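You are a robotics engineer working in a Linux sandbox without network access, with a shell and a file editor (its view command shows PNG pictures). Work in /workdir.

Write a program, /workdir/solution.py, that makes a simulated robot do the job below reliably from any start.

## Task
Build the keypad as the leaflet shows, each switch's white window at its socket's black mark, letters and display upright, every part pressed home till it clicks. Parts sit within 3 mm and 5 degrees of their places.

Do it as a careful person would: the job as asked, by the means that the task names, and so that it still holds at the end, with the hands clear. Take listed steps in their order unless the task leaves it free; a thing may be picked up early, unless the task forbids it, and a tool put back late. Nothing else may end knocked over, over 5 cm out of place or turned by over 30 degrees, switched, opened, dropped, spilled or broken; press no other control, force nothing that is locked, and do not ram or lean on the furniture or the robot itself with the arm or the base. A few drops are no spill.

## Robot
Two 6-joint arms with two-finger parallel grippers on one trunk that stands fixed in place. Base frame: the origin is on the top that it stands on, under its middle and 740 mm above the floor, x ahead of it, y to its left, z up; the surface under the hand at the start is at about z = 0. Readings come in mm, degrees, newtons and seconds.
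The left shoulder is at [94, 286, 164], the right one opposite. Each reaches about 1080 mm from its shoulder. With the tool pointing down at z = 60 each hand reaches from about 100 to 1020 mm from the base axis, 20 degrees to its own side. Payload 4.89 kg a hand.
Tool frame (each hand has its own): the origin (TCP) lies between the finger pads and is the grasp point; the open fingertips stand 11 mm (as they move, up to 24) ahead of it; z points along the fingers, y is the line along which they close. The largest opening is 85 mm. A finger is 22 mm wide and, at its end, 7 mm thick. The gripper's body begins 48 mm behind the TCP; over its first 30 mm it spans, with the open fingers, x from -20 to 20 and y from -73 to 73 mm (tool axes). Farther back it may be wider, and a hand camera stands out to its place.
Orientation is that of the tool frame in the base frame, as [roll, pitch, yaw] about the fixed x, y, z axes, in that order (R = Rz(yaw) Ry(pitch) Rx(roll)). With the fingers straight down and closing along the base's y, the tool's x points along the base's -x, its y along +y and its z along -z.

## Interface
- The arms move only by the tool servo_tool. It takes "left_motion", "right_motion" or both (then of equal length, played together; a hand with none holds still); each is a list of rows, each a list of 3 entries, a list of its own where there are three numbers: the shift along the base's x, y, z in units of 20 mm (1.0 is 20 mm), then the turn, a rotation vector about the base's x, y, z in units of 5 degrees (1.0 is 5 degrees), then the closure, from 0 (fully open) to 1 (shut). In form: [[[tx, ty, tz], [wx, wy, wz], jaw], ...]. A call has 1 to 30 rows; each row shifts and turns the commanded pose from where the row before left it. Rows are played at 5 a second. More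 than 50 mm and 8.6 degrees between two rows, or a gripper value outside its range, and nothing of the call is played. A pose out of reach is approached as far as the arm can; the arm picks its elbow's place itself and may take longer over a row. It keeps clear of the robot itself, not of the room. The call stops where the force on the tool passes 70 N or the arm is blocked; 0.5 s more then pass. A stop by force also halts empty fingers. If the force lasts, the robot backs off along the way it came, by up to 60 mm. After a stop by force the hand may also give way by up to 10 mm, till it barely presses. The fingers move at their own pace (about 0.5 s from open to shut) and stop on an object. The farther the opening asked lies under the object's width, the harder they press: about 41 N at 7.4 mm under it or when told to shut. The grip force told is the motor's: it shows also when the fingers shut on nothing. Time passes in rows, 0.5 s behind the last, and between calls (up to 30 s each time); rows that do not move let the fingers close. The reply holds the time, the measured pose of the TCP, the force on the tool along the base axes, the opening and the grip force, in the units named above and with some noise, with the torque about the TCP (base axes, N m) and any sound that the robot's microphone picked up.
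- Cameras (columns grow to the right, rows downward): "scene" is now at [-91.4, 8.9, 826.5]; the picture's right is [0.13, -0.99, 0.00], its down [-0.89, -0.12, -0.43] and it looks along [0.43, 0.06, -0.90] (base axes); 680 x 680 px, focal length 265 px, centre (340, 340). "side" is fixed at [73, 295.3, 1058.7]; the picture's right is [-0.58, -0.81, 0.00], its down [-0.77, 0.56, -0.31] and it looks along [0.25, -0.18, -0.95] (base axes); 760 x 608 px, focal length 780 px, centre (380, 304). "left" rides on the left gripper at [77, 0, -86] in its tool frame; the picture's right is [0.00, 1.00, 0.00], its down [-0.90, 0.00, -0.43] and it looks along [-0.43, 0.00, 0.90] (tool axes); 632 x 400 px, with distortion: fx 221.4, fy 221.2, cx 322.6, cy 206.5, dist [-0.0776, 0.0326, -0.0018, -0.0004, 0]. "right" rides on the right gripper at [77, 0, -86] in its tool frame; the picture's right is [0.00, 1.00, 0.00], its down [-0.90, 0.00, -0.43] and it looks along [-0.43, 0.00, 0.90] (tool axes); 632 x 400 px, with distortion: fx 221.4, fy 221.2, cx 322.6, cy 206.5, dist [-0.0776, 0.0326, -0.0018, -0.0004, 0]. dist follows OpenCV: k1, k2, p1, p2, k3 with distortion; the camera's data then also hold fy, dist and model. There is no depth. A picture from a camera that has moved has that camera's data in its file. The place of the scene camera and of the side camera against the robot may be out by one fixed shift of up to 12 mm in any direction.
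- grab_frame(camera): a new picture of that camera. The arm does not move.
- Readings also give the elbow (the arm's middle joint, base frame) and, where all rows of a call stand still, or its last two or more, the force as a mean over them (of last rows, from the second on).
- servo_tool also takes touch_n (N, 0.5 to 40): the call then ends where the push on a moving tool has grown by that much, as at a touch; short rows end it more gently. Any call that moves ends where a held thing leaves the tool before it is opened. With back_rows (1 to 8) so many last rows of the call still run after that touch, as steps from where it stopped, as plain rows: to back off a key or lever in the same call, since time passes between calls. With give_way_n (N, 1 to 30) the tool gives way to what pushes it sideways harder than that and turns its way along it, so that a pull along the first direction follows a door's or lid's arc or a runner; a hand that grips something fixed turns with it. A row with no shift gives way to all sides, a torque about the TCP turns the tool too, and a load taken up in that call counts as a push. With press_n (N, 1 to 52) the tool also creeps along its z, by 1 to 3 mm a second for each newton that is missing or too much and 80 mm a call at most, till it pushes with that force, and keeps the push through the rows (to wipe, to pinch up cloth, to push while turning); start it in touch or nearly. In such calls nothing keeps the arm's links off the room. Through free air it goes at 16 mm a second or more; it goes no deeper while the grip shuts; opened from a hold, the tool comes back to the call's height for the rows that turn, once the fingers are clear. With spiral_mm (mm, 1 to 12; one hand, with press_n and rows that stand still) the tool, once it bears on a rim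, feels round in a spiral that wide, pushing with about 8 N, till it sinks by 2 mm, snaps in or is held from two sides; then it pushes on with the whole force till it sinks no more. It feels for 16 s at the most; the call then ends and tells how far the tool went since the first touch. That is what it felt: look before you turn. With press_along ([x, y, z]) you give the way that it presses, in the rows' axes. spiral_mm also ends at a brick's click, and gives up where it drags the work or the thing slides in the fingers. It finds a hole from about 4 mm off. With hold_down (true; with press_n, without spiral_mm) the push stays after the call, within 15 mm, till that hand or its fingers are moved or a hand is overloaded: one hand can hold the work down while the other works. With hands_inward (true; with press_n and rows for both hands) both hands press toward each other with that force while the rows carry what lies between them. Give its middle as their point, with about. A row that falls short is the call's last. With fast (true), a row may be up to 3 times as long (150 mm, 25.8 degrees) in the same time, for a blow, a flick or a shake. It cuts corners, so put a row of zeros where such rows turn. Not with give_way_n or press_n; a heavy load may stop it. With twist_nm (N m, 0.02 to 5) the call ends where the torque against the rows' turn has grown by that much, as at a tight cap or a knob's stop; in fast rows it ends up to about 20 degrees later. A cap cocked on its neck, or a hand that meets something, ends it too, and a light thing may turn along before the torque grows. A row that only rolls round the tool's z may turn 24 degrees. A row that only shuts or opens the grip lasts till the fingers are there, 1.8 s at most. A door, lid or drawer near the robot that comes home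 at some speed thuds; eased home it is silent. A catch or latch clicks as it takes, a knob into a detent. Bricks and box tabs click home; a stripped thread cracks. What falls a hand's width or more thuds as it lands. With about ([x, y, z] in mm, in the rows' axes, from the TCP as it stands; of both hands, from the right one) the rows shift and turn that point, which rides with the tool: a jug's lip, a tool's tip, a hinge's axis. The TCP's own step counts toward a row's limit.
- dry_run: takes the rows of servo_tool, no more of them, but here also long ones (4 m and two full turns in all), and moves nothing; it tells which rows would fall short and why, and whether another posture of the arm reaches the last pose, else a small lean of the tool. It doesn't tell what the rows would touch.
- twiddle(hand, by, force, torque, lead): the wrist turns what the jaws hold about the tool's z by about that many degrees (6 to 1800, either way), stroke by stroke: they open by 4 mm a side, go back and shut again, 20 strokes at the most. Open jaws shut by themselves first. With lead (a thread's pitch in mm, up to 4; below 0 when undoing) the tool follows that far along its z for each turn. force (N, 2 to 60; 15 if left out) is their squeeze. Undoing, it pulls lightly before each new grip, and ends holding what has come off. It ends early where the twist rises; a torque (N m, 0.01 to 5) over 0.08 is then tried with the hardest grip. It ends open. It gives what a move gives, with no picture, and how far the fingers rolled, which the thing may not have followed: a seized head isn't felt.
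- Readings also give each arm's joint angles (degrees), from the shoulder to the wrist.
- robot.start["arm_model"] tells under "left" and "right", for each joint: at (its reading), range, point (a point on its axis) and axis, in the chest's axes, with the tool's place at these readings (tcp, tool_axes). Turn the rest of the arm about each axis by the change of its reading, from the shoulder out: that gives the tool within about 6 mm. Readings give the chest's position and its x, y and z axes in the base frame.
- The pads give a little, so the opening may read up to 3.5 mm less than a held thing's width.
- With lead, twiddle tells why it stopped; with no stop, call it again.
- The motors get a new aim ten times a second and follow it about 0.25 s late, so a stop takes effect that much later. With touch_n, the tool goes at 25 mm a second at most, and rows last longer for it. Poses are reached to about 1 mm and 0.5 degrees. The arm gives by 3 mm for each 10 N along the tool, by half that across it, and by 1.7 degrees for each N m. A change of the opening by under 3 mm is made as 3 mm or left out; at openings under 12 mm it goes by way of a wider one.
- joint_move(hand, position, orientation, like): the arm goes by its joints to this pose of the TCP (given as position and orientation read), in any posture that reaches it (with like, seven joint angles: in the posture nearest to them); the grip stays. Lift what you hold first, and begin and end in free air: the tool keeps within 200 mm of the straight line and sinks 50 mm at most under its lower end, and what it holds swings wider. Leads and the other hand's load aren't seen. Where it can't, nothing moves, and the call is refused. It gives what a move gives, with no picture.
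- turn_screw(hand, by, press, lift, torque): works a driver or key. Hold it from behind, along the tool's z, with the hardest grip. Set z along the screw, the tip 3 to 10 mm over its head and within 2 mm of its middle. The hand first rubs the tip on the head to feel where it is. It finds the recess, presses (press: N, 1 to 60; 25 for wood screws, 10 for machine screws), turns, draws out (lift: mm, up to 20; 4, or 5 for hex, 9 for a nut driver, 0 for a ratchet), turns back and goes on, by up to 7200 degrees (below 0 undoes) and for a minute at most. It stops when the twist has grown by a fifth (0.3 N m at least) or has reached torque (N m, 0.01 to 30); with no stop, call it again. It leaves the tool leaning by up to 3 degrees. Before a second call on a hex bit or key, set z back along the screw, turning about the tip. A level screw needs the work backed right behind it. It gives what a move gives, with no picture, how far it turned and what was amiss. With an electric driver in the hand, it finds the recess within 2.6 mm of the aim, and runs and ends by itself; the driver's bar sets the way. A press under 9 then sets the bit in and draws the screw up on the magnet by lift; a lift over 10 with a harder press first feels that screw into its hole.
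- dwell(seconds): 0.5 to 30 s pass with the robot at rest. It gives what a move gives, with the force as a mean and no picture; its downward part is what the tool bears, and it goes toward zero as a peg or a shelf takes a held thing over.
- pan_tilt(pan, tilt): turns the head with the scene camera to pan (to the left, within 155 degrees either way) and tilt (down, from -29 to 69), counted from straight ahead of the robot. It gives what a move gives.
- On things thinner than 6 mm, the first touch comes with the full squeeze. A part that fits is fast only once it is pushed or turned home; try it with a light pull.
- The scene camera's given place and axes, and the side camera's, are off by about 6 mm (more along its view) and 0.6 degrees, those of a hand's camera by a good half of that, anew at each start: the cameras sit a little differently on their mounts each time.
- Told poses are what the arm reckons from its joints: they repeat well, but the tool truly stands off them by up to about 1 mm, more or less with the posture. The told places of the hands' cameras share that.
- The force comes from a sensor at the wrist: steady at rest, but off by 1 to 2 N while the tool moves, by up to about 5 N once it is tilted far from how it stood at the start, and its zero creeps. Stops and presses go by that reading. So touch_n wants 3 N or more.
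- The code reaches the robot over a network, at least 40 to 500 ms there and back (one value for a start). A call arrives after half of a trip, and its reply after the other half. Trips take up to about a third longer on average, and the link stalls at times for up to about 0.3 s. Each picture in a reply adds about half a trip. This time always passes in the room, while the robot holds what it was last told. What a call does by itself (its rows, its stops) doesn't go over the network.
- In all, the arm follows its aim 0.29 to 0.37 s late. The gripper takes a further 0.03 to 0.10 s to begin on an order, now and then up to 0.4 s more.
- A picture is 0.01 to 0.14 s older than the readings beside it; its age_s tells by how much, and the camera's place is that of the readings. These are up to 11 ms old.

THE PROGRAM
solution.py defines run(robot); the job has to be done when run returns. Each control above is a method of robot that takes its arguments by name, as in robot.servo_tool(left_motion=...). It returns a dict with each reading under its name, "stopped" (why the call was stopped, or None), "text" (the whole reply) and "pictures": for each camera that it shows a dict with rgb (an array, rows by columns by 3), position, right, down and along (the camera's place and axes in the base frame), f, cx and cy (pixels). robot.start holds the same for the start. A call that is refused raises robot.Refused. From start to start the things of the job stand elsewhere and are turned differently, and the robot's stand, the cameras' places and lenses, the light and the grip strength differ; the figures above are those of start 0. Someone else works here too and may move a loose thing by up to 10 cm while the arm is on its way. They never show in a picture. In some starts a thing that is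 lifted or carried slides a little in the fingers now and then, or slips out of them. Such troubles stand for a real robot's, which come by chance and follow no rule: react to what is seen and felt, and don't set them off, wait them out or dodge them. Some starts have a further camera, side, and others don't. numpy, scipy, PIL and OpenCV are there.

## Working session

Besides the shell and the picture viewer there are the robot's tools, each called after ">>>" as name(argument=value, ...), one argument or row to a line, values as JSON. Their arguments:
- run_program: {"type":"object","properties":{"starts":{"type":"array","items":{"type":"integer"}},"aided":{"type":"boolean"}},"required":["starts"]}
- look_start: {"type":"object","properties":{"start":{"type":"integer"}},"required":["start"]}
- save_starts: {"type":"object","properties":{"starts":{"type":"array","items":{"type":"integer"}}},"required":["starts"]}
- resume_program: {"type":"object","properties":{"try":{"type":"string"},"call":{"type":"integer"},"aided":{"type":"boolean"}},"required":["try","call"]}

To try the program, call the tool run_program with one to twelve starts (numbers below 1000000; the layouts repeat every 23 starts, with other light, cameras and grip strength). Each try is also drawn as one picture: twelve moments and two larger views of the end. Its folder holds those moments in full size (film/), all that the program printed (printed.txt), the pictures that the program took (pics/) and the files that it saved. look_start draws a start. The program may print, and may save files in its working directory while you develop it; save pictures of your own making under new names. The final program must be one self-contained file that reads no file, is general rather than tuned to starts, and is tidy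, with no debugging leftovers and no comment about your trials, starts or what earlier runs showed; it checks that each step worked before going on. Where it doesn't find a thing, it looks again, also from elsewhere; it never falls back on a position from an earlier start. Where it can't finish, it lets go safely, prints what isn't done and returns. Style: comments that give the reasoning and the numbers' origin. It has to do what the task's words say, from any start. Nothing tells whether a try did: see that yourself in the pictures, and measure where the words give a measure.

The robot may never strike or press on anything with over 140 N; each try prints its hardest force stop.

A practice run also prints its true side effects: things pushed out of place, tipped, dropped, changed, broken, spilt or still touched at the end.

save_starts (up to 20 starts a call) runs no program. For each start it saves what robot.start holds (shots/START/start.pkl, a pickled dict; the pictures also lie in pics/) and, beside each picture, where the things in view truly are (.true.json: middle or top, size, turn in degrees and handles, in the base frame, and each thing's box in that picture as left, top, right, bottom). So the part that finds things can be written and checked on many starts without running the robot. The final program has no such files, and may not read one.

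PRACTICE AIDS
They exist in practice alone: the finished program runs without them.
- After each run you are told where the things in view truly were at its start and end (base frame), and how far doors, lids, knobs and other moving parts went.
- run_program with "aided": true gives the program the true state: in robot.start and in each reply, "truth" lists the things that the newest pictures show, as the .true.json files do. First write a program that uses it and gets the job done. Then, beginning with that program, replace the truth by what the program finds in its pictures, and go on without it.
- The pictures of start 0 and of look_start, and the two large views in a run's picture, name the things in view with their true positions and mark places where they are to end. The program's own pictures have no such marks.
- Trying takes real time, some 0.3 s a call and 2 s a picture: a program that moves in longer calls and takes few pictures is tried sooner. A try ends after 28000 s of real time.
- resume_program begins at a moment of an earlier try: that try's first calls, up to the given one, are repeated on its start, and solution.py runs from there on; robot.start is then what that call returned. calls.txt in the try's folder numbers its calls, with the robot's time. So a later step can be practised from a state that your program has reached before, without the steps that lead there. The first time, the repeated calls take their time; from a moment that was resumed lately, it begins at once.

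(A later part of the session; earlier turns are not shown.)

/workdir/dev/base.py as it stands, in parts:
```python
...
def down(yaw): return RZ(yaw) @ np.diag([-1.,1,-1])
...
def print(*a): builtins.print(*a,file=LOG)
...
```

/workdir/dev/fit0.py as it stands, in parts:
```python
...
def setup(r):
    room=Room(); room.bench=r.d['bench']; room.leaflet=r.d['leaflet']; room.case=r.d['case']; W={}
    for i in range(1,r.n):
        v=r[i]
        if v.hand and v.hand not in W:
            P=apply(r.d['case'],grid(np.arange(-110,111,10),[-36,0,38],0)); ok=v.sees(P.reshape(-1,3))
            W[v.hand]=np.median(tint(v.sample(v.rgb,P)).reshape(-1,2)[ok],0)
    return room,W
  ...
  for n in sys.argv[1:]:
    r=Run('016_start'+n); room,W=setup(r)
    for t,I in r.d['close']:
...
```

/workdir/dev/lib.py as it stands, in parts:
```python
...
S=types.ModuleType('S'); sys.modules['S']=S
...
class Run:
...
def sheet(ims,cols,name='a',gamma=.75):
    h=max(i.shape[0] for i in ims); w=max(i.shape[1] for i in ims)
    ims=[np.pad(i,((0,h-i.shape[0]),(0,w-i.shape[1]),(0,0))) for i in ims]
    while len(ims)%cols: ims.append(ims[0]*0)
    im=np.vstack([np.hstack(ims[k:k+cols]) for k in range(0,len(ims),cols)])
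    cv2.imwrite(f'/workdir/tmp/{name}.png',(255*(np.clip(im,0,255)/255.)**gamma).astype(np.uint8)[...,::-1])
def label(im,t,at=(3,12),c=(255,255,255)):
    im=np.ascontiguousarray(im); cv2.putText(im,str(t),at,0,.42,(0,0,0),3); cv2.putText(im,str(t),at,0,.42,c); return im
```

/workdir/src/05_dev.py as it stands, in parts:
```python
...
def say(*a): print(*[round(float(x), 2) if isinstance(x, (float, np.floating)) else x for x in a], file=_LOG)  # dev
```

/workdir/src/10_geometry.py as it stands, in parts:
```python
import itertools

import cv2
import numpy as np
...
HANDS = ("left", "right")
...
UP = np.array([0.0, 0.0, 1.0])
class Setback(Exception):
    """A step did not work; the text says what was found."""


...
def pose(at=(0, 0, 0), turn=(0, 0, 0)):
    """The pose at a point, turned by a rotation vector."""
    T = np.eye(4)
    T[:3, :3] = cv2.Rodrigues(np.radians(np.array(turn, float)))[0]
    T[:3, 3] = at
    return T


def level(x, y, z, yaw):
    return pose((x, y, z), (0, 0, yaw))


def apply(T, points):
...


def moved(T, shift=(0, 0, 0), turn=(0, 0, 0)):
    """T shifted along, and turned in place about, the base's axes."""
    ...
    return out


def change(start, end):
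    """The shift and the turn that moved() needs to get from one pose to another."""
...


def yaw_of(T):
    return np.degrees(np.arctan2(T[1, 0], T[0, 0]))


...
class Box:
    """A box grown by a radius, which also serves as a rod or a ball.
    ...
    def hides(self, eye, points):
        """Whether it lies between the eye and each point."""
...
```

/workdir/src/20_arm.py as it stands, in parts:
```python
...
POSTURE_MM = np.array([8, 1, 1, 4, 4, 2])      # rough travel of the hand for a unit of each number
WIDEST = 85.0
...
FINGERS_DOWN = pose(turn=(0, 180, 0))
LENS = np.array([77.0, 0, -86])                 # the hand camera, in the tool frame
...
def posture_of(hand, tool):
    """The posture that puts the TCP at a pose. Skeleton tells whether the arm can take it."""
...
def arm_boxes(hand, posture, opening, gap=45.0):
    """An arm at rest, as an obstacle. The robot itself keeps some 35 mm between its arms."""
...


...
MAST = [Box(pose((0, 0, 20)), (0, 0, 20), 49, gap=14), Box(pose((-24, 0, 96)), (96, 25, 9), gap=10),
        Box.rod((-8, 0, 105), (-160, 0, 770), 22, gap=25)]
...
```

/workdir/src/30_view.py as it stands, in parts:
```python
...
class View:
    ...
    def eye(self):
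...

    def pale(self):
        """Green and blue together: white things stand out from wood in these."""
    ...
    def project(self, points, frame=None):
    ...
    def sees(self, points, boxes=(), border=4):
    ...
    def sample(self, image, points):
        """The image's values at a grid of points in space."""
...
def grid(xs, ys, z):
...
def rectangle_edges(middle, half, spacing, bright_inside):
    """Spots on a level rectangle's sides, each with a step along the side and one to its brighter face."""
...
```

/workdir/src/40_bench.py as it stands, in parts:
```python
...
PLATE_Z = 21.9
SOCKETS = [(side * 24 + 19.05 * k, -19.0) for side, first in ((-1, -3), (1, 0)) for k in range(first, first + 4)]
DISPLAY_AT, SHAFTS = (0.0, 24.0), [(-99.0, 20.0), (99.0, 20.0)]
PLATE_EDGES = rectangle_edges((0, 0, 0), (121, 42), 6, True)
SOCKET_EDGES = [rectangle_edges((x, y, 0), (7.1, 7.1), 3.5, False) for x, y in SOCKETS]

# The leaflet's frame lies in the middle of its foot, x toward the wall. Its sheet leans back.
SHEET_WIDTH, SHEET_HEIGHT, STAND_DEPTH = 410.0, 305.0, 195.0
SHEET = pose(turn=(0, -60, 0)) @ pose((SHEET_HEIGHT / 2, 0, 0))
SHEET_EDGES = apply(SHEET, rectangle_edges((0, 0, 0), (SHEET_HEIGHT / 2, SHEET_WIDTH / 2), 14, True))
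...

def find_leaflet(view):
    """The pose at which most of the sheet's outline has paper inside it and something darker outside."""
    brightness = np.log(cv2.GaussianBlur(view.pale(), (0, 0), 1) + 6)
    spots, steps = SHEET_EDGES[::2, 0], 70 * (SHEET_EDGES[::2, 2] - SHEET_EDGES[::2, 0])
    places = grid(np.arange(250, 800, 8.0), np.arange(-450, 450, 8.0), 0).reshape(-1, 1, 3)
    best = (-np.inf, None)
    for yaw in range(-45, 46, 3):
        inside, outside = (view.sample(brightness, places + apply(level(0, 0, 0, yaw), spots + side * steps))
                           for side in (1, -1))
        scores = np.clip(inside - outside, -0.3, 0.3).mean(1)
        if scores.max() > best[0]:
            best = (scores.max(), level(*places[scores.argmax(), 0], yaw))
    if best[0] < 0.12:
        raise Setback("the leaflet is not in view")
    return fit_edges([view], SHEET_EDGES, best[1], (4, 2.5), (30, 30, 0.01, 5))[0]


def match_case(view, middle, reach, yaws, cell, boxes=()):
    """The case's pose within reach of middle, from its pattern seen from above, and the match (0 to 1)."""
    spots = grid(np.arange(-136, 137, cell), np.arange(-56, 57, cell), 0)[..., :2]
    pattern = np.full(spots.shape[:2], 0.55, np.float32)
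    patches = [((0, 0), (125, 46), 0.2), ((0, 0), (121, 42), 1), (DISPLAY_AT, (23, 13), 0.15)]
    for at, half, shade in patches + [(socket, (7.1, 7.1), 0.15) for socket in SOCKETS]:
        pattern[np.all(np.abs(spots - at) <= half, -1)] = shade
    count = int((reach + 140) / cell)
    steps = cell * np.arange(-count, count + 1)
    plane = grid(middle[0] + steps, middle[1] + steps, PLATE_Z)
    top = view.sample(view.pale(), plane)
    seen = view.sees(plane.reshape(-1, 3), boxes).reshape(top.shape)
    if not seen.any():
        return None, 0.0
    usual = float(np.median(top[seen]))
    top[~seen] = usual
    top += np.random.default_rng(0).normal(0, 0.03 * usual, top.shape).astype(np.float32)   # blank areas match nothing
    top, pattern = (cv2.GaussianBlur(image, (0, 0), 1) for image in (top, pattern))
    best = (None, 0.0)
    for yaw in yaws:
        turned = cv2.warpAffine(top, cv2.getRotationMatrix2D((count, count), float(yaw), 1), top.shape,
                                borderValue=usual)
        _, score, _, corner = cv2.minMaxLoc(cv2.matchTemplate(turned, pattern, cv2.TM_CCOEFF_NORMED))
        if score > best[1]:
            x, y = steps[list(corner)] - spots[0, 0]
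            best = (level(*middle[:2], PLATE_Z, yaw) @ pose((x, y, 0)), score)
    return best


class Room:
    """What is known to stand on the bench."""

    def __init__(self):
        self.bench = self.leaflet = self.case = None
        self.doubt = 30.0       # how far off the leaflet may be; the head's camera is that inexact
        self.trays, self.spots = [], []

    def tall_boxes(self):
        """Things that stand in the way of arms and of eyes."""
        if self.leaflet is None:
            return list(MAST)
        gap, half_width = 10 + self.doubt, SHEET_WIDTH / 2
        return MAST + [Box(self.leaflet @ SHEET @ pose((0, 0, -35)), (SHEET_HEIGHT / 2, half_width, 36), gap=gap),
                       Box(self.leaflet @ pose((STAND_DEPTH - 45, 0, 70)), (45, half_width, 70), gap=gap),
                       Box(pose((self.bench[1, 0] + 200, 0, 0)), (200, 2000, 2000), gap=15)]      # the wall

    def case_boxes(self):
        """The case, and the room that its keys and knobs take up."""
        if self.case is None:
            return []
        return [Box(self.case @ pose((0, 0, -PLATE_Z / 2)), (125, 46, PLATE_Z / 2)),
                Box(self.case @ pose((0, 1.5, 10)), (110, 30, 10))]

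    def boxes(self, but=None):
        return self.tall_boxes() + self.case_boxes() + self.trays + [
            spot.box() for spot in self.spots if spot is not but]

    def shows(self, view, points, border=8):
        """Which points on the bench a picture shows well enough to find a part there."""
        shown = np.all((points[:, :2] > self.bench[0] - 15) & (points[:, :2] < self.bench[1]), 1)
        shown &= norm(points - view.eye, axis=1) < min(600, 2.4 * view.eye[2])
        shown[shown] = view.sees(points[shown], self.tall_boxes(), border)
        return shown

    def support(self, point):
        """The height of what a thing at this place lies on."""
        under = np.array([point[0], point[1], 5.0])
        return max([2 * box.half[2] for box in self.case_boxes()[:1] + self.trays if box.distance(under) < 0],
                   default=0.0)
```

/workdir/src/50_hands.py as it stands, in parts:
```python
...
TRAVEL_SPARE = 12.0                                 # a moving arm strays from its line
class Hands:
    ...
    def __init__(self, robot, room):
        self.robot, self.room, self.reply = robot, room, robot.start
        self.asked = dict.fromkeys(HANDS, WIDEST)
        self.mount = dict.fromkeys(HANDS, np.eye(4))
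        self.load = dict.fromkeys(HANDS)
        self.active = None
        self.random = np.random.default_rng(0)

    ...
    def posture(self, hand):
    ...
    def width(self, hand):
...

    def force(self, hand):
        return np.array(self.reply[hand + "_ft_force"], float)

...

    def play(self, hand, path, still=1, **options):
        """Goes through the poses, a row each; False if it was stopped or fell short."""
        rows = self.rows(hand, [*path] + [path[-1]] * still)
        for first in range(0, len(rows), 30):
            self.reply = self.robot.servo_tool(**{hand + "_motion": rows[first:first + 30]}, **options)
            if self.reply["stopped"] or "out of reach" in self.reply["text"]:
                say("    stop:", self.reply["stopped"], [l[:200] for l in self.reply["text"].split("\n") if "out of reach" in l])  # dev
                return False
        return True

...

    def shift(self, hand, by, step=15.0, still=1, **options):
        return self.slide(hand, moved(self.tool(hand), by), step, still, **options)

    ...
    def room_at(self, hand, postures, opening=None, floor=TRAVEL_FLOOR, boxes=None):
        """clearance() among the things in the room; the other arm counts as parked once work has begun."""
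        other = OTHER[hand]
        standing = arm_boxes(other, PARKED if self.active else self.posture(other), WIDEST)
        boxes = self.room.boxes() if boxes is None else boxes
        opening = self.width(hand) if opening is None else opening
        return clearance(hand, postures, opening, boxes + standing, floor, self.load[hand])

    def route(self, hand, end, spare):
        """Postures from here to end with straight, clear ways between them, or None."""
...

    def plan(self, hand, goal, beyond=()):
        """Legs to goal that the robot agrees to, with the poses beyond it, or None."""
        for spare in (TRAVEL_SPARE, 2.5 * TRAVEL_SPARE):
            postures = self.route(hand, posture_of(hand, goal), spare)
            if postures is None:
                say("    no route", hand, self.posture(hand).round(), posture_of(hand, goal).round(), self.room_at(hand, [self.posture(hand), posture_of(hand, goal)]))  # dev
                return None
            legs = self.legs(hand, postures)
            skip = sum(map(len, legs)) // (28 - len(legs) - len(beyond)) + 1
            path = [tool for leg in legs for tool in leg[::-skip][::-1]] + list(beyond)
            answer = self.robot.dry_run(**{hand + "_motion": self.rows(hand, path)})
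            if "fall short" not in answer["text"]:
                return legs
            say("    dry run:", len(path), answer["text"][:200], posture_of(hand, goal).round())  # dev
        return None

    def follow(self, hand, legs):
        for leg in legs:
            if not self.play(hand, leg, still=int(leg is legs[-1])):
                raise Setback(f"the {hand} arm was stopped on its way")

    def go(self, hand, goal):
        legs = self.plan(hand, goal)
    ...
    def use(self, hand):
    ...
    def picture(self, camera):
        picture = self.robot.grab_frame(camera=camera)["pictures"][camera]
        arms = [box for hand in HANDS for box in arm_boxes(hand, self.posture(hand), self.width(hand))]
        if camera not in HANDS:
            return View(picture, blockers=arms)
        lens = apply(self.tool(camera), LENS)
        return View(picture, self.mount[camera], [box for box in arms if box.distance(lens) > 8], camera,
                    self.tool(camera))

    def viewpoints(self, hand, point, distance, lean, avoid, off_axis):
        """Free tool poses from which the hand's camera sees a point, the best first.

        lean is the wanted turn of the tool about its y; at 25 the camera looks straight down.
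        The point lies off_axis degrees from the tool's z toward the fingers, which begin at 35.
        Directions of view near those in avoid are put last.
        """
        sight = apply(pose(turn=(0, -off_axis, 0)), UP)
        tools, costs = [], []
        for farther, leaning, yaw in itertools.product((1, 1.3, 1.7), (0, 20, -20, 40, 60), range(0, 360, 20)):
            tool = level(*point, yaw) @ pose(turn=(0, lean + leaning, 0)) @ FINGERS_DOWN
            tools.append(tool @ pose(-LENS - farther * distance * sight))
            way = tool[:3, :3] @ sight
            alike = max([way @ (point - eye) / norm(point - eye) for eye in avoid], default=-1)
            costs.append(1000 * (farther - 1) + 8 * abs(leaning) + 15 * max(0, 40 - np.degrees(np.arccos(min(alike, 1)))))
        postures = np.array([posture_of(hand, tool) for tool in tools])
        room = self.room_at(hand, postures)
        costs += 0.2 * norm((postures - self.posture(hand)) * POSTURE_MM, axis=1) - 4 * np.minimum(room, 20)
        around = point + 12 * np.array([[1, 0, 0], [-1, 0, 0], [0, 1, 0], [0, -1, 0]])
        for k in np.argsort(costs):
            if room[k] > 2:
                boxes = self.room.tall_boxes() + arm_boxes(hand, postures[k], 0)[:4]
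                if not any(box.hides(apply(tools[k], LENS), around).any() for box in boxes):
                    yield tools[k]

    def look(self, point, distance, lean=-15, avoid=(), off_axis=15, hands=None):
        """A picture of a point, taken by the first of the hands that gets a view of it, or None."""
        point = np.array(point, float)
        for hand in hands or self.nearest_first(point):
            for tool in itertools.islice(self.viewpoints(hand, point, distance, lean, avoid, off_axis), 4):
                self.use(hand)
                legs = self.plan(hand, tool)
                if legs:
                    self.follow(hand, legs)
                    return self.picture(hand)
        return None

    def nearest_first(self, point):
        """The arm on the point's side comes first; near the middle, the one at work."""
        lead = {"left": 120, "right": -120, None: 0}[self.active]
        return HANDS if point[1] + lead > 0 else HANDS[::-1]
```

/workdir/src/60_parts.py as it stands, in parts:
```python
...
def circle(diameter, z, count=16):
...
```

View /workdir/tmp/a.png

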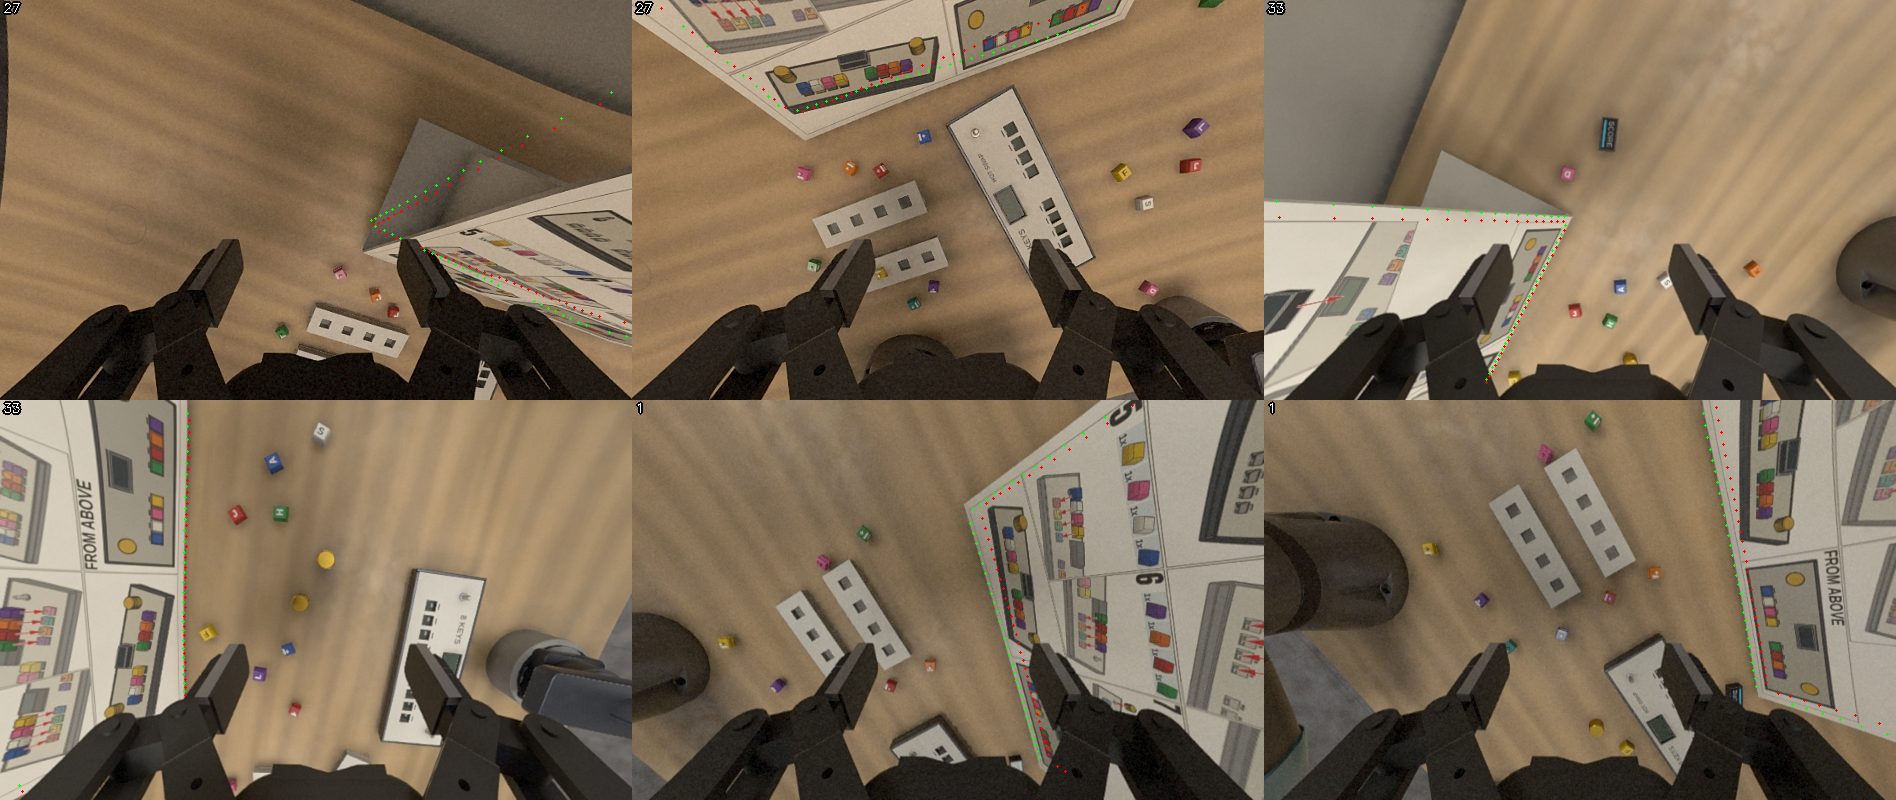

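```bash
cd /workdir/dev; python - <<'E'
p='/workdir/src/40_bench.py'; s=open(p).read()
old=s[s.index('def find_leaflet'):s.index('def match_case')]
new='''def match_leaflet(views, middle, reach, yaws, cell):
    """The pose near middle at which the sheet's outline has paper inside it and something darker outside.

    Gives it with the mean contrast (a logarithm, 0.3 at most).
    """
    spots, inward = SHEET_EDGES[::2, 0], 10 * (SHEET_EDGES[::2, 2] - SHEET_EDGES[::2, 0])
    steps = np.arange(-reach, reach + 1, cell)
    places = grid(middle[0] + steps, middle[1] + steps, 0).reshape(-1, 1, 3)
    images = [np.log(cv2.GaussianBlur(view.pale(), (0, 0), 1) + 6) for view in views]
    best = (None, -np.inf)
    for yaw in yaws:
        contrasts = []
        for view, image in zip(views, images):
            seen = view.sees(apply(level(*middle[:2], 0, yaw), spots), border=15) | (view.hand is None)
            inside, outside = (view.sample(image, places + apply(level(0, 0, 0, yaw), (spots + side * inward)[seen]))
                               for side in (cell, -cell)) if seen.any() else np.zeros((2, len(places), 0))
            contrasts.append(np.clip(inside - outside, -0.3, 0.3))
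        scores = np.hstack(contrasts).sum(1) / max(np.hstack(contrasts).shape[1], 20)
        if scores.max() > best[1]:
            best = (level(*places[scores.argmax(), 0], yaw), scores.max())
    return best


'''
s=s.replace(old,new); open(p,'w').write(s)
E
cat > leaf1.py <<'E'
from fit0 import *
ims=[]
for n in sys.argv[1:]:
    r=Run('016_start'+n); room,W=setup(r); V=[r[i] for i in range(1,31)]
    V=[v for v in V if v.eye[2]>200 and v.sees(apply(room.leaflet,SHEET_EDGES[:,0]),MAST).sum()>25]
    t0=time.time(); s=r[0]
    L,sc=match_leaflet([s],(520,0),400,range(-45,46,3),8); t1=time.time()
    c,_=match_case(s,room.case[:3,3],60,[yaw_of(room.case)],2)
    F,share=match_leaflet(V,L[:3,3],60,yaw_of(L)+np.arange(-6,6.1,1),3)
    print(n,len(V),'scene',round(sc,2),'case',(room.case-c)[:2,3],change(L,F),round(share,2),round(t1-t0,1),round(time.time()-t1,1))
    for v in [s]+sorted(V,key=lambda v:-v.sees(apply(F,SHEET_EDGES[:,0])).sum())[:2]:
        im=v.rgb.copy()
        for G,c in ((L,(255,0,0)),(F,(0,255,0))):
            P=apply(G,SHEET_EDGES[:,0])
            for p in v.project(P[v.sees(P)]): cv2.circle(im,tuple(p.round().astype(int)),1,c,-1)
        if v is s: im=cv2.resize(im[150:350,200:516],None,fx=2,fy=2)
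        ims.append(label(im,n))
sheet(ims[:9],3)
E
python leaf1.py 27 1 13 33 2 9
```

```text
27 4 scene 0.22 case [-17.4  -17.12] (array([-24., -42.,   0.]), array([0., 0., 2.])) 0.2 3.6 0.7
1 3 scene 0.26 case [-12.19   3.39] (array([-12.,  -6.,   0.]), array([0., 0., 0.])) 0.27 4.1 0.7
13 4 scene 0.22 case [-18.33  -1.97] (array([-33., -24.,   0.]), array([0., 0., 2.])) 0.23 3.0 0.5
33 3 scene 0.3 case [ 2.39 -7.89] (array([  9., -15.,   0.]), array([ 0.,  0., -1.])) 0.25 2.9 0.4
2 2 scene 0.23 case [ -1.98 -12.  ] (array([ -9., -24.,   0.]), array([ 0.,  0., -2.])) 0.27 3.4 0.5
9 5 scene 0.28 case [ 1.07 -1.69] (array([ 6., -3.,  0.]), array([ 0.,  0., -2.])) 0.23 3.5 0.7
```

View /workdir/tmp/a.png

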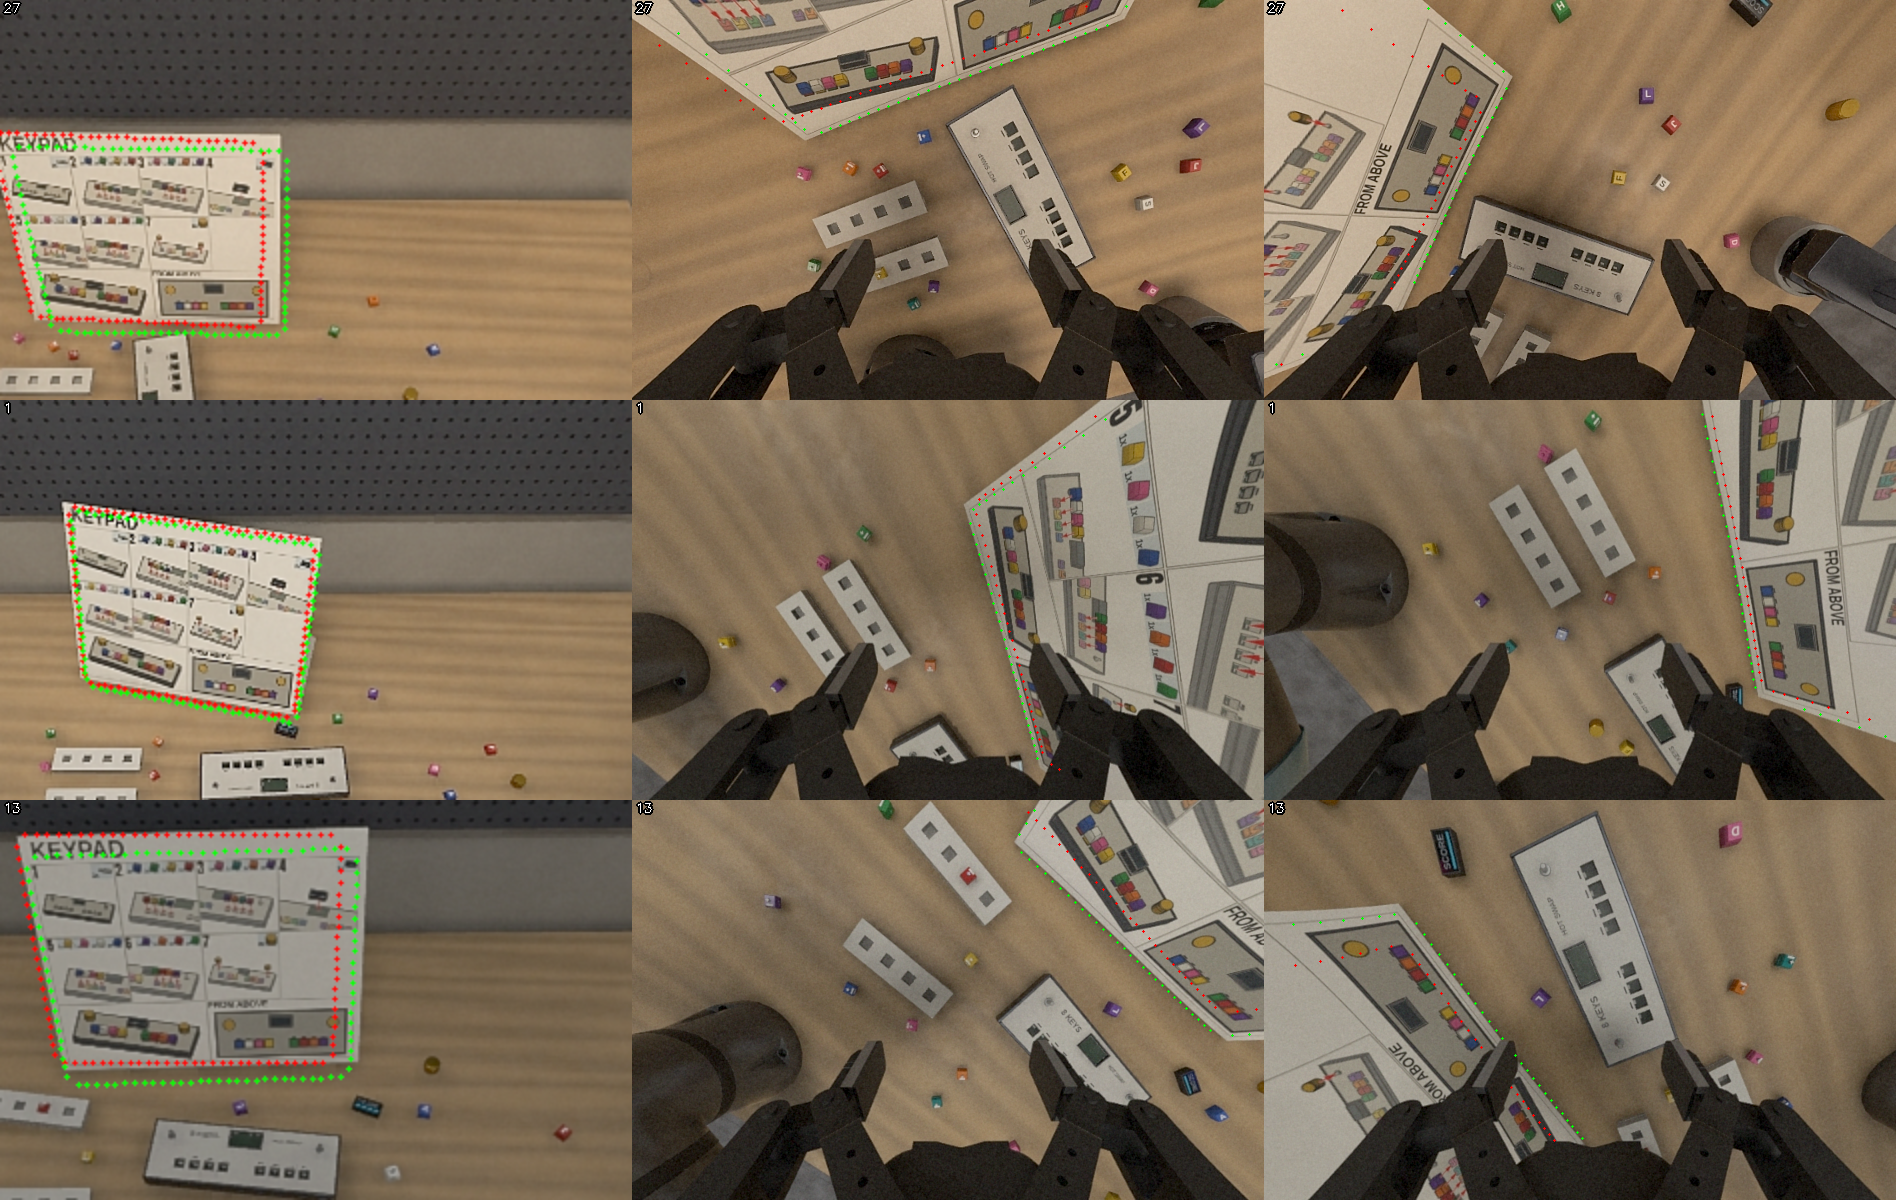

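```bash
cd /workdir/dev; cat > leaf2.py <<'E'
from fit0 import *
for n in sys.argv[1:]:
    r=Run('016_start'+n); room,W=setup(r); V=[r[i] for i in range(1,31)]
    V=[v for v in V if v.eye[2]>200 and v.sees(apply(room.leaflet,SHEET_EDGES[:,0]),MAST).sum()>25]
    F,share=match_leaflet(V,room.leaflet[:3,3],60,yaw_of(room.leaflet)+np.arange(-5,5.1,1),3); out=[]
    for w in range(410,440,4):
      for a in (58,60,62,64):
        S.SHEET_EDGES=apply(pose(turn=(0,-a,0))@pose((152,0,0)),rectangle_edges((0,0,0),(152,w/2),14,True))
        G,sc=match_leaflet(V,F[:3,3],12,yaw_of(F)+np.arange(-1,1.1,.5),2); out.append((round(sc,3),w,a))
    S.SHEET_EDGES=SHEET_EDGES; print(n,sorted(out)[::-1][:4])
E
python leaf2.py 27 1 13 33 2 9 | sed 's/np.float..//g'
```

```text
27 [((0.244), 414, 60), ((0.243), 418, 64), ((0.239), 414, 62), ((0.239), 410, 62)]
1 [((0.27), 422, 58), ((0.268), 422, 62), ((0.268), 418, 64), ((0.264), 426, 60)]
13 [((0.264), 422, 62), ((0.262), 422, 60), ((0.261), 426, 58), ((0.261), 422, 64)]
33 [((0.26), 418, 60), ((0.258), 422, 60), ((0.255), 422, 58), ((0.252), 422, 62)]
2 [((0.265), 426, 62), ((0.265), 426, 60), ((0.264), 426, 58), ((0.263), 430, 60)]
9 [((0.256), 422, 62), ((0.25), 426, 62), ((0.244), 434, 62), ((0.243), 438, 62)]
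```

```bash
cd /workdir; sed -i 's/SHEET_WIDTH, SHEET_HEIGHT, STAND_DEPTH = 410.0, 305.0, 195.0/SHEET_WIDTH, SHEET_HEIGHT, STAND_DEPTH = 424.0, 314.0, 195.0/; s/SHEET = pose(turn=(0, -60, 0))/SHEET = pose(turn=(0, -61, 0))/' src/40_bench.py; for r in 012 013; do echo == $r; grep -v '^ *pic' runs/${r}_start0/log.txt | cut -c1-150 | tail -26; done; grep -h -i -m3 heard runs/009*/log.txt | cut -c1-300
```

```text
== 012
touch [0.16 0.3  1.1 ] F [ 0.55 -0.34 -0.5 ] w 17.2 ['stopped in row 10 (right hand): touch']
 push [-0.14  0.26  0.8 ] F [ 1.1  -0.77  3.2 ] w 17.2 []
 push [-0.14  0.26  0.7 ] F [ 2.58 -1.29  7.1 ] w 17.2 []
 push [-0.04  0.27  0.6 ] F [ 1.24 -2.67 11.4 ] w 17.2 []
 push [0.18 0.1  0.8 ] F [ 2.65 -3.5  16.5 ] w 17.2 []
 push [ 0.21 -0.1  -0.3 ] F [ 3.38 -2.1  18.7 ] w 17.2 []
 push [ 0.21 -0.1  -0.3 ] F [ 4.19 -2.1  23.5 ] w 17.2 []
 push [ 0.32 -0.19 -0.3 ] F [ 1.95 -1.07 27.3 ] w 17.2 []
 push [-2.59  0.56  0.9 ] F [-6.57 -0.61 32.1 ] w 16.8 []
 push [-2.69  0.55  0.9 ] F [-2.67 -0.43 37.4 ] w 16.8 []
relax [-0.19 -0.96  3.2 ] F [-5.53  0.73  0.4 ] w 16.8 []
 pull [ 0.21 -0.91  3.8 ] F [-5.52  1.44 -0.9 ] w 16.8 []
 pull [ 2.38 -1.34  4.7 ] F [ 0.09  0.11 -0.3 ] w 16.8 []
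 pull [ 2.38 -1.34  5.8 ] F [ 0.48  0.16 -0.6 ] w 16.8 []
 pull [ 2.39 -1.44  7.6 ] F [ 0.63  0.58 -0.7 ] w 16.8 []
 pull [ 2.3  -1.55  8.5 ] F [ 0.6   0.07 -0.5 ] w 16.8 []
== 013
touch [-0.2  -0.05  1.1 ] F [ 0.43 -0.25  0.6 ] w 17.2 ['stopped in row 10 (right hand): touch']
 push [-0.32  0.14  1.  ] F [ 1.89 -3.09  5.1 ] w 17.2 []
 push [-0.21  0.05  1.  ] F [ 0.69 -2.33  9.2 ] w 17.2 []
 push [-0.31  0.04  0.9 ] F [ 1.55 -2.73 13.8 ] w 17.2 []
 push [-0.3  -0.06  0.  ] F [ 2.57 -1.19 16.6 ] w 17.2 ['heard: snap']
relax [-0.18 -0.25  0.  ] F [-3.25  1.82 -3.4 ] w 17.2 []
SHORT 253.5 [290.0, 112.5, 62.6] [179.0, 0.0, -37.1] F [-4.4, 2.0, 9.8] w 28.8 1.4 None ['left hand out of reach, approached as far as the arm can: ro
115.67928457260132
    push [ 0.44 -0.55  0.06] F [-2.79 -4.28 18.4 ] w 14.5 ['heard: snap']
```

```bash
cd /workdir; python - <<'E'
p='/workdir/src/10_geometry.py'; s=open(p).read()
s=s.replace("import itertools\n","import itertools\nfrom collections import Counter, namedtuple\n")
s=s.replace('''    """A step did not work; the text says what was found."""
''','''    """A step did not work and may be tried again; the text says what was found."""


class DeadEnd(Exception):
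    """The job cannot go on."""
''')
open(p,'w').write(s)

p='/workdir/src/40_bench.py'; s=open(p).read()
s=s.replace('''PLATE_EDGES = rectangle_edges((0, 0, 0), (121, 42), 6, True)
SOCKET_EDGES = [rectangle_edges((x, y, 0), (7.1, 7.1), 3.5, False) for x, y in SOCKETS]
''','''FRAME_HALF, FRAME_HEIGHT, SHAFT_HEIGHT = (23.3, 13.0), 3.0, 13.3        # the display's frame; the knobs' shafts
''')
s=s[:s.index('class Room')]+'''class Room:
    """What is known to stand on the bench."""

    def __init__(self):
        self.bench = self.leaflet = self.case = None
        self.doubt = 45.0       # how far off the leaflet may be; at first only the head's camera has seen it
        self.spots = []         # loose parts and trays
        self.fitted = {}        # for a place on the plate, the half sizes of what is fitted there

    def tall_boxes(self):
        """Things that stand in the way of arms and of eyes."""
        if self.leaflet is None:
            return list(MAST)
        gap, half_width = 8 + self.doubt, SHEET_WIDTH / 2
        return MAST + [Box(self.leaflet @ SHEET @ pose((0, 0, -10)), (SHEET_HEIGHT / 2 + 3, half_width, 12), gap=gap),
                       Box(self.leaflet @ pose((STAND_DEPTH - 65, 0, 60)), (65, half_width, 60), gap=gap),
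                       Box(pose((self.bench[1, 0] + 200, 0, 0)), (200, 2000, 2000), gap=30)]      # the wall

    def fittings(self):
        """What stands on the case's plate."""
        sizes = {DISPLAY_AT: (*np.subtract(FRAME_HALF, 0.3), FRAME_HEIGHT - 0.1),
                 **dict.fromkeys(SHAFTS, (3, 3, SHAFT_HEIGHT))}
        return [Box(self.case @ pose((*at, 0)), half, gap=1.5) for at, half in [*sizes.items(), *self.fitted.items()]]

    def case_box(self):
        return Box(self.case @ pose((0, 0, -PLATE_Z / 2)), (125, 46, PLATE_Z / 2), gap=1.5)

    def boxes(self, but=None):
        on_case = [] if self.case is None else [self.case_box(), *self.fittings()]
        return self.tall_boxes() + on_case + [spot.box() for spot in self.spots if spot is not but]

    def case_edges(self, eye=None):
        """Edges of the white plate, of its empty sockets and, for a given eye, round the display's frame."""
        edges = [rectangle_edges((0, 0, 0), (121, 42), 6, True)]
        edges += [rectangle_edges((*at, 0), (7.1, 7.1), 3.5, False) for at in SOCKETS if at not in self.fitted]
        if eye is not None:
            foot = rectangle_edges((*DISPLAY_AT, 0), FRAME_HALF, 3.5, False)
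            faces_away = ((apply(inv(self.case), eye) - foot[:, 0]) * (foot[:, 2] - foot[:, 0])).sum(1) < 0
            edges.append(foot + FRAME_HEIGHT * faces_away[:, None, None] * UP)
        return np.concatenate(edges)

    def shows(self, view, points, border=8):
        """Which points on the bench a picture shows well enough to find a part there."""
        shown = np.all((points[:, :2] > self.bench[0] - 15) & (points[:, :2] < self.bench[1]), 1)
        shown &= norm(points - view.eye, axis=1) < min(600, 2.4 * view.eye[2])
        covers = [Box(box.frame, box.half + 2) for box in self.fittings()]
        shown[shown] = view.sees(points[shown], self.tall_boxes() + covers, border)
        return shown
'''
open(p,'w').write(s)

p='/workdir/src/50_hands.py'; s=open(p).read()
s=s.replace('''        self.load = dict.fromkeys(HANDS)
''','''        self.load = dict.fromkeys(HANDS)        # a held part's middle (tool frame) and radius
        self.snaps = 0
''')
s=s.replace('''    def force(self''','''    def opening(self, hand):
        """The opening that the fingers have or are going to."""
        return self.width(hand) if self.load[hand] else self.asked[hand]

    def force(self''')
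old=s[s.index('    def play(self'):s.index('    def shift(self')]
new='''    def send(self, hand, rows, **options):
        """Plays rows as they are; False if they were stopped or fell short."""
        try:
            self.reply = self.robot.servo_tool(**{hand + "_motion": rows}, **options)
        except self.robot.Refused as refusal:
            raise Setback(f"a move was refused: {refusal}") from refusal
        lines = self.reply["text"].splitlines()
        self.snaps += any(line.startswith("heard") and "snap" in line for line in lines)
        if self.reply["stopped"] and "touch" not in self.reply["stopped"] or "out of reach" in self.reply["text"]: say("    stop:", self.reply["stopped"], [l[:200] for l in lines if "out of reach" in l])  # dev
        return not self.reply["stopped"] and "out of reach" not in self.reply["text"]

    def play(self, hand, path, still=1, **options):
        """Goes through the poses, a row each, or more where they lie too far apart for one."""
        path = [tool for a, b in zip([self.tool(hand), *path], path) for tool in line(a, b, 48, 8.4)]
        rows = self.rows(hand, path + path[-1:] * still)
        return all(self.send(hand, rows[first:first + 30], **options) for first in range(0, len(rows), 30))

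    def slide(self, hand, goal, step=15.0, still=1, **options):
        """Goes to a pose in a straight line."""
        return self.play(hand, line(self.tool(hand), goal, step, 6), still, **options)

'''
s=s.replace(old,new)
s=s.replace("opening = self.width(hand) if opening is None else opening","opening = self.opening(hand) if opening is None else opening")
s=s.replace('''            if not self.play(hand, leg, still=int(leg is legs[-1])):
                raise Setback(f"the {hand} arm was stopped on its way")
''','''            self.play(hand, leg, still=int(leg is legs[-1]))
            if self.reply["stopped"] or norm(change(self.tool(hand), leg[-1])[0]) > 8:
                raise Setback(f"the {hand} arm did not get there ({self.reply['stopped'] or 'out of reach'})")
''')
s=s.replace('''        lens = apply(self.tool(camera), LENS)
''','''        lens = apply(self.tool(camera), LENS)
        if self.load[camera]:
            arms.append(Box(self.tool(camera) @ pose(self.load[camera][0]), (0, 0, 0), self.load[camera][1]))
''')
old=s[s.index('    def viewpoints'):s.index('    def nearest_first')]
new='''    def viewpoints(self, hand, point, distance, lean, avoid, off_axis):
        """Free tool poses, with openings, from which the hand's camera sees a point; the best first.

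        lean is the wanted turn of the tool about its y; at 25 the camera looks straight down.
        The point lies off_axis degrees from the tool's z toward the fingers, which begin at 35.
        Directions of view near those in avoid are put last.
        """
        sight = apply(pose(turn=(0, -off_axis, 0)), UP)
        tools, costs = [], []
        for farther, leaning, yaw in itertools.product((1, 1.15, 1.4, 1.8), (0, 20, -20, 40, 60), range(0, 360, 20)):
            tool = level(*point, yaw) @ pose(turn=(0, lean + leaning, 0)) @ FINGERS_DOWN
            tools.append(tool @ pose(-LENS - farther * distance * sight))
            alike = max([tool[:3, :3] @ sight @ (point - eye) / norm(point - eye) for eye in avoid], default=-1)
            apart = np.degrees(np.arccos(np.clip(alike, -1, 1)))
            costs.append(1000 * (farther - 1) + 8 * abs(leaning) + 15 * max(0, 40 - apart))
        postures = np.array([posture_of(hand, tool) for tool in tools])
        costs += 0.2 * norm((postures - self.posture(hand)) * POSTURE_MM, axis=1)
        # Open fingers are shorter and hide less; half shut ones fit where it is tight.
        openings = [self.asked[hand]] if self.load[hand] else [WIDEST, 30]
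        room = np.array([self.room_at(hand, postures, None if self.load[hand] else o) for o in openings])
        costs = costs - 6 * np.minimum(room, 15) + 40 * np.arange(len(openings))[:, None]
        around = point + 12 * np.array([[1, 0, 0], [-1, 0, 0], [0, 1, 0], [0, -1, 0]])
        for which, k in zip(*np.unravel_index(np.argsort(costs, axis=None), costs.shape)):
            if room[which, k] > 2:
                boxes = self.room.tall_boxes() + arm_boxes(hand, postures[k], 0)[:4]
                if not any(box.hides(apply(tools[k], LENS), around).any() for box in boxes):
                    yield tools[k], openings[which]

    def look(self, point, distance, lean=-15, avoid=(), off_axis=15, hands=None):
        """A picture of a point, taken by the first of the hands that gets a view of it, or None."""
        point = np.array(point, float)
        for hand in hands or self.nearest_first(point):
            for tool, opening in itertools.islice(self.viewpoints(hand, point, distance, lean, avoid, off_axis), 6):
                self.use(hand)
                legs = self.plan(hand, tool, opening)
                if legs:
                    self.follow(hand, legs)
                    return self.picture(hand)
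        return None

'''
s=s.replace(old,new)
old=s[s.index('    def plan(self'):s.index('    def follow')]
new='''    def plan(self, hand, goal, opening=None, beyond=()):
        """Legs to goal that the robot agrees to, with the poses beyond it, or None.

        A new opening is taken on the way, or before it if the fingers have too little room here.
        """
        before = self.asked[hand]
        self.asked[hand] = before if opening is None else opening
        for spare in (TRAVEL_SPARE, 2.5 * TRAVEL_SPARE):
            postures = self.route(hand, posture_of(hand, goal), spare)
            if postures is None:
                say("    no route", hand, self.posture(hand).round(), posture_of(hand, goal).round(), self.room_at(hand, [self.posture(hand), posture_of(hand, goal)]))  # dev
                break
            legs = self.legs(hand, postures)
            skip = sum(map(len, legs)) // (28 - len(legs) - len(beyond)) + 1
            path = [tool for leg in legs for tool in leg[::-skip][::-1]] + list(beyond)
            answer = self.robot.dry_run(**{hand + "_motion": self.rows(hand, path)})
            if "fall short" not in answer["text"]:
                return legs
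            say("    dry run:", len(path), answer["text"][:200], posture_of(hand, goal).round())  # dev
        self.asked[hand] = before
        return None

'''
s=s.replace(old,new)
open(p,'w').write(s)

p='/workdir/src/10_geometry.py'; s=open(p).read()
s=s.replace('''def yaw_of(T)''','''def line(start, end, stride, twist):
    """Evenly spaced poses after start, up to end, at most stride mm and twist degrees apart."""
    shift, turn = change(start, end)
    count = int(max(norm(shift) / stride, norm(turn) / twist)) + 1
    return [moved(start, shift * k / count, turn * k / count) for k in range(1, count + 1)]


def yaw_of(T)''')
open(p,'w').write(s)
E
```

```text
(no output)
```

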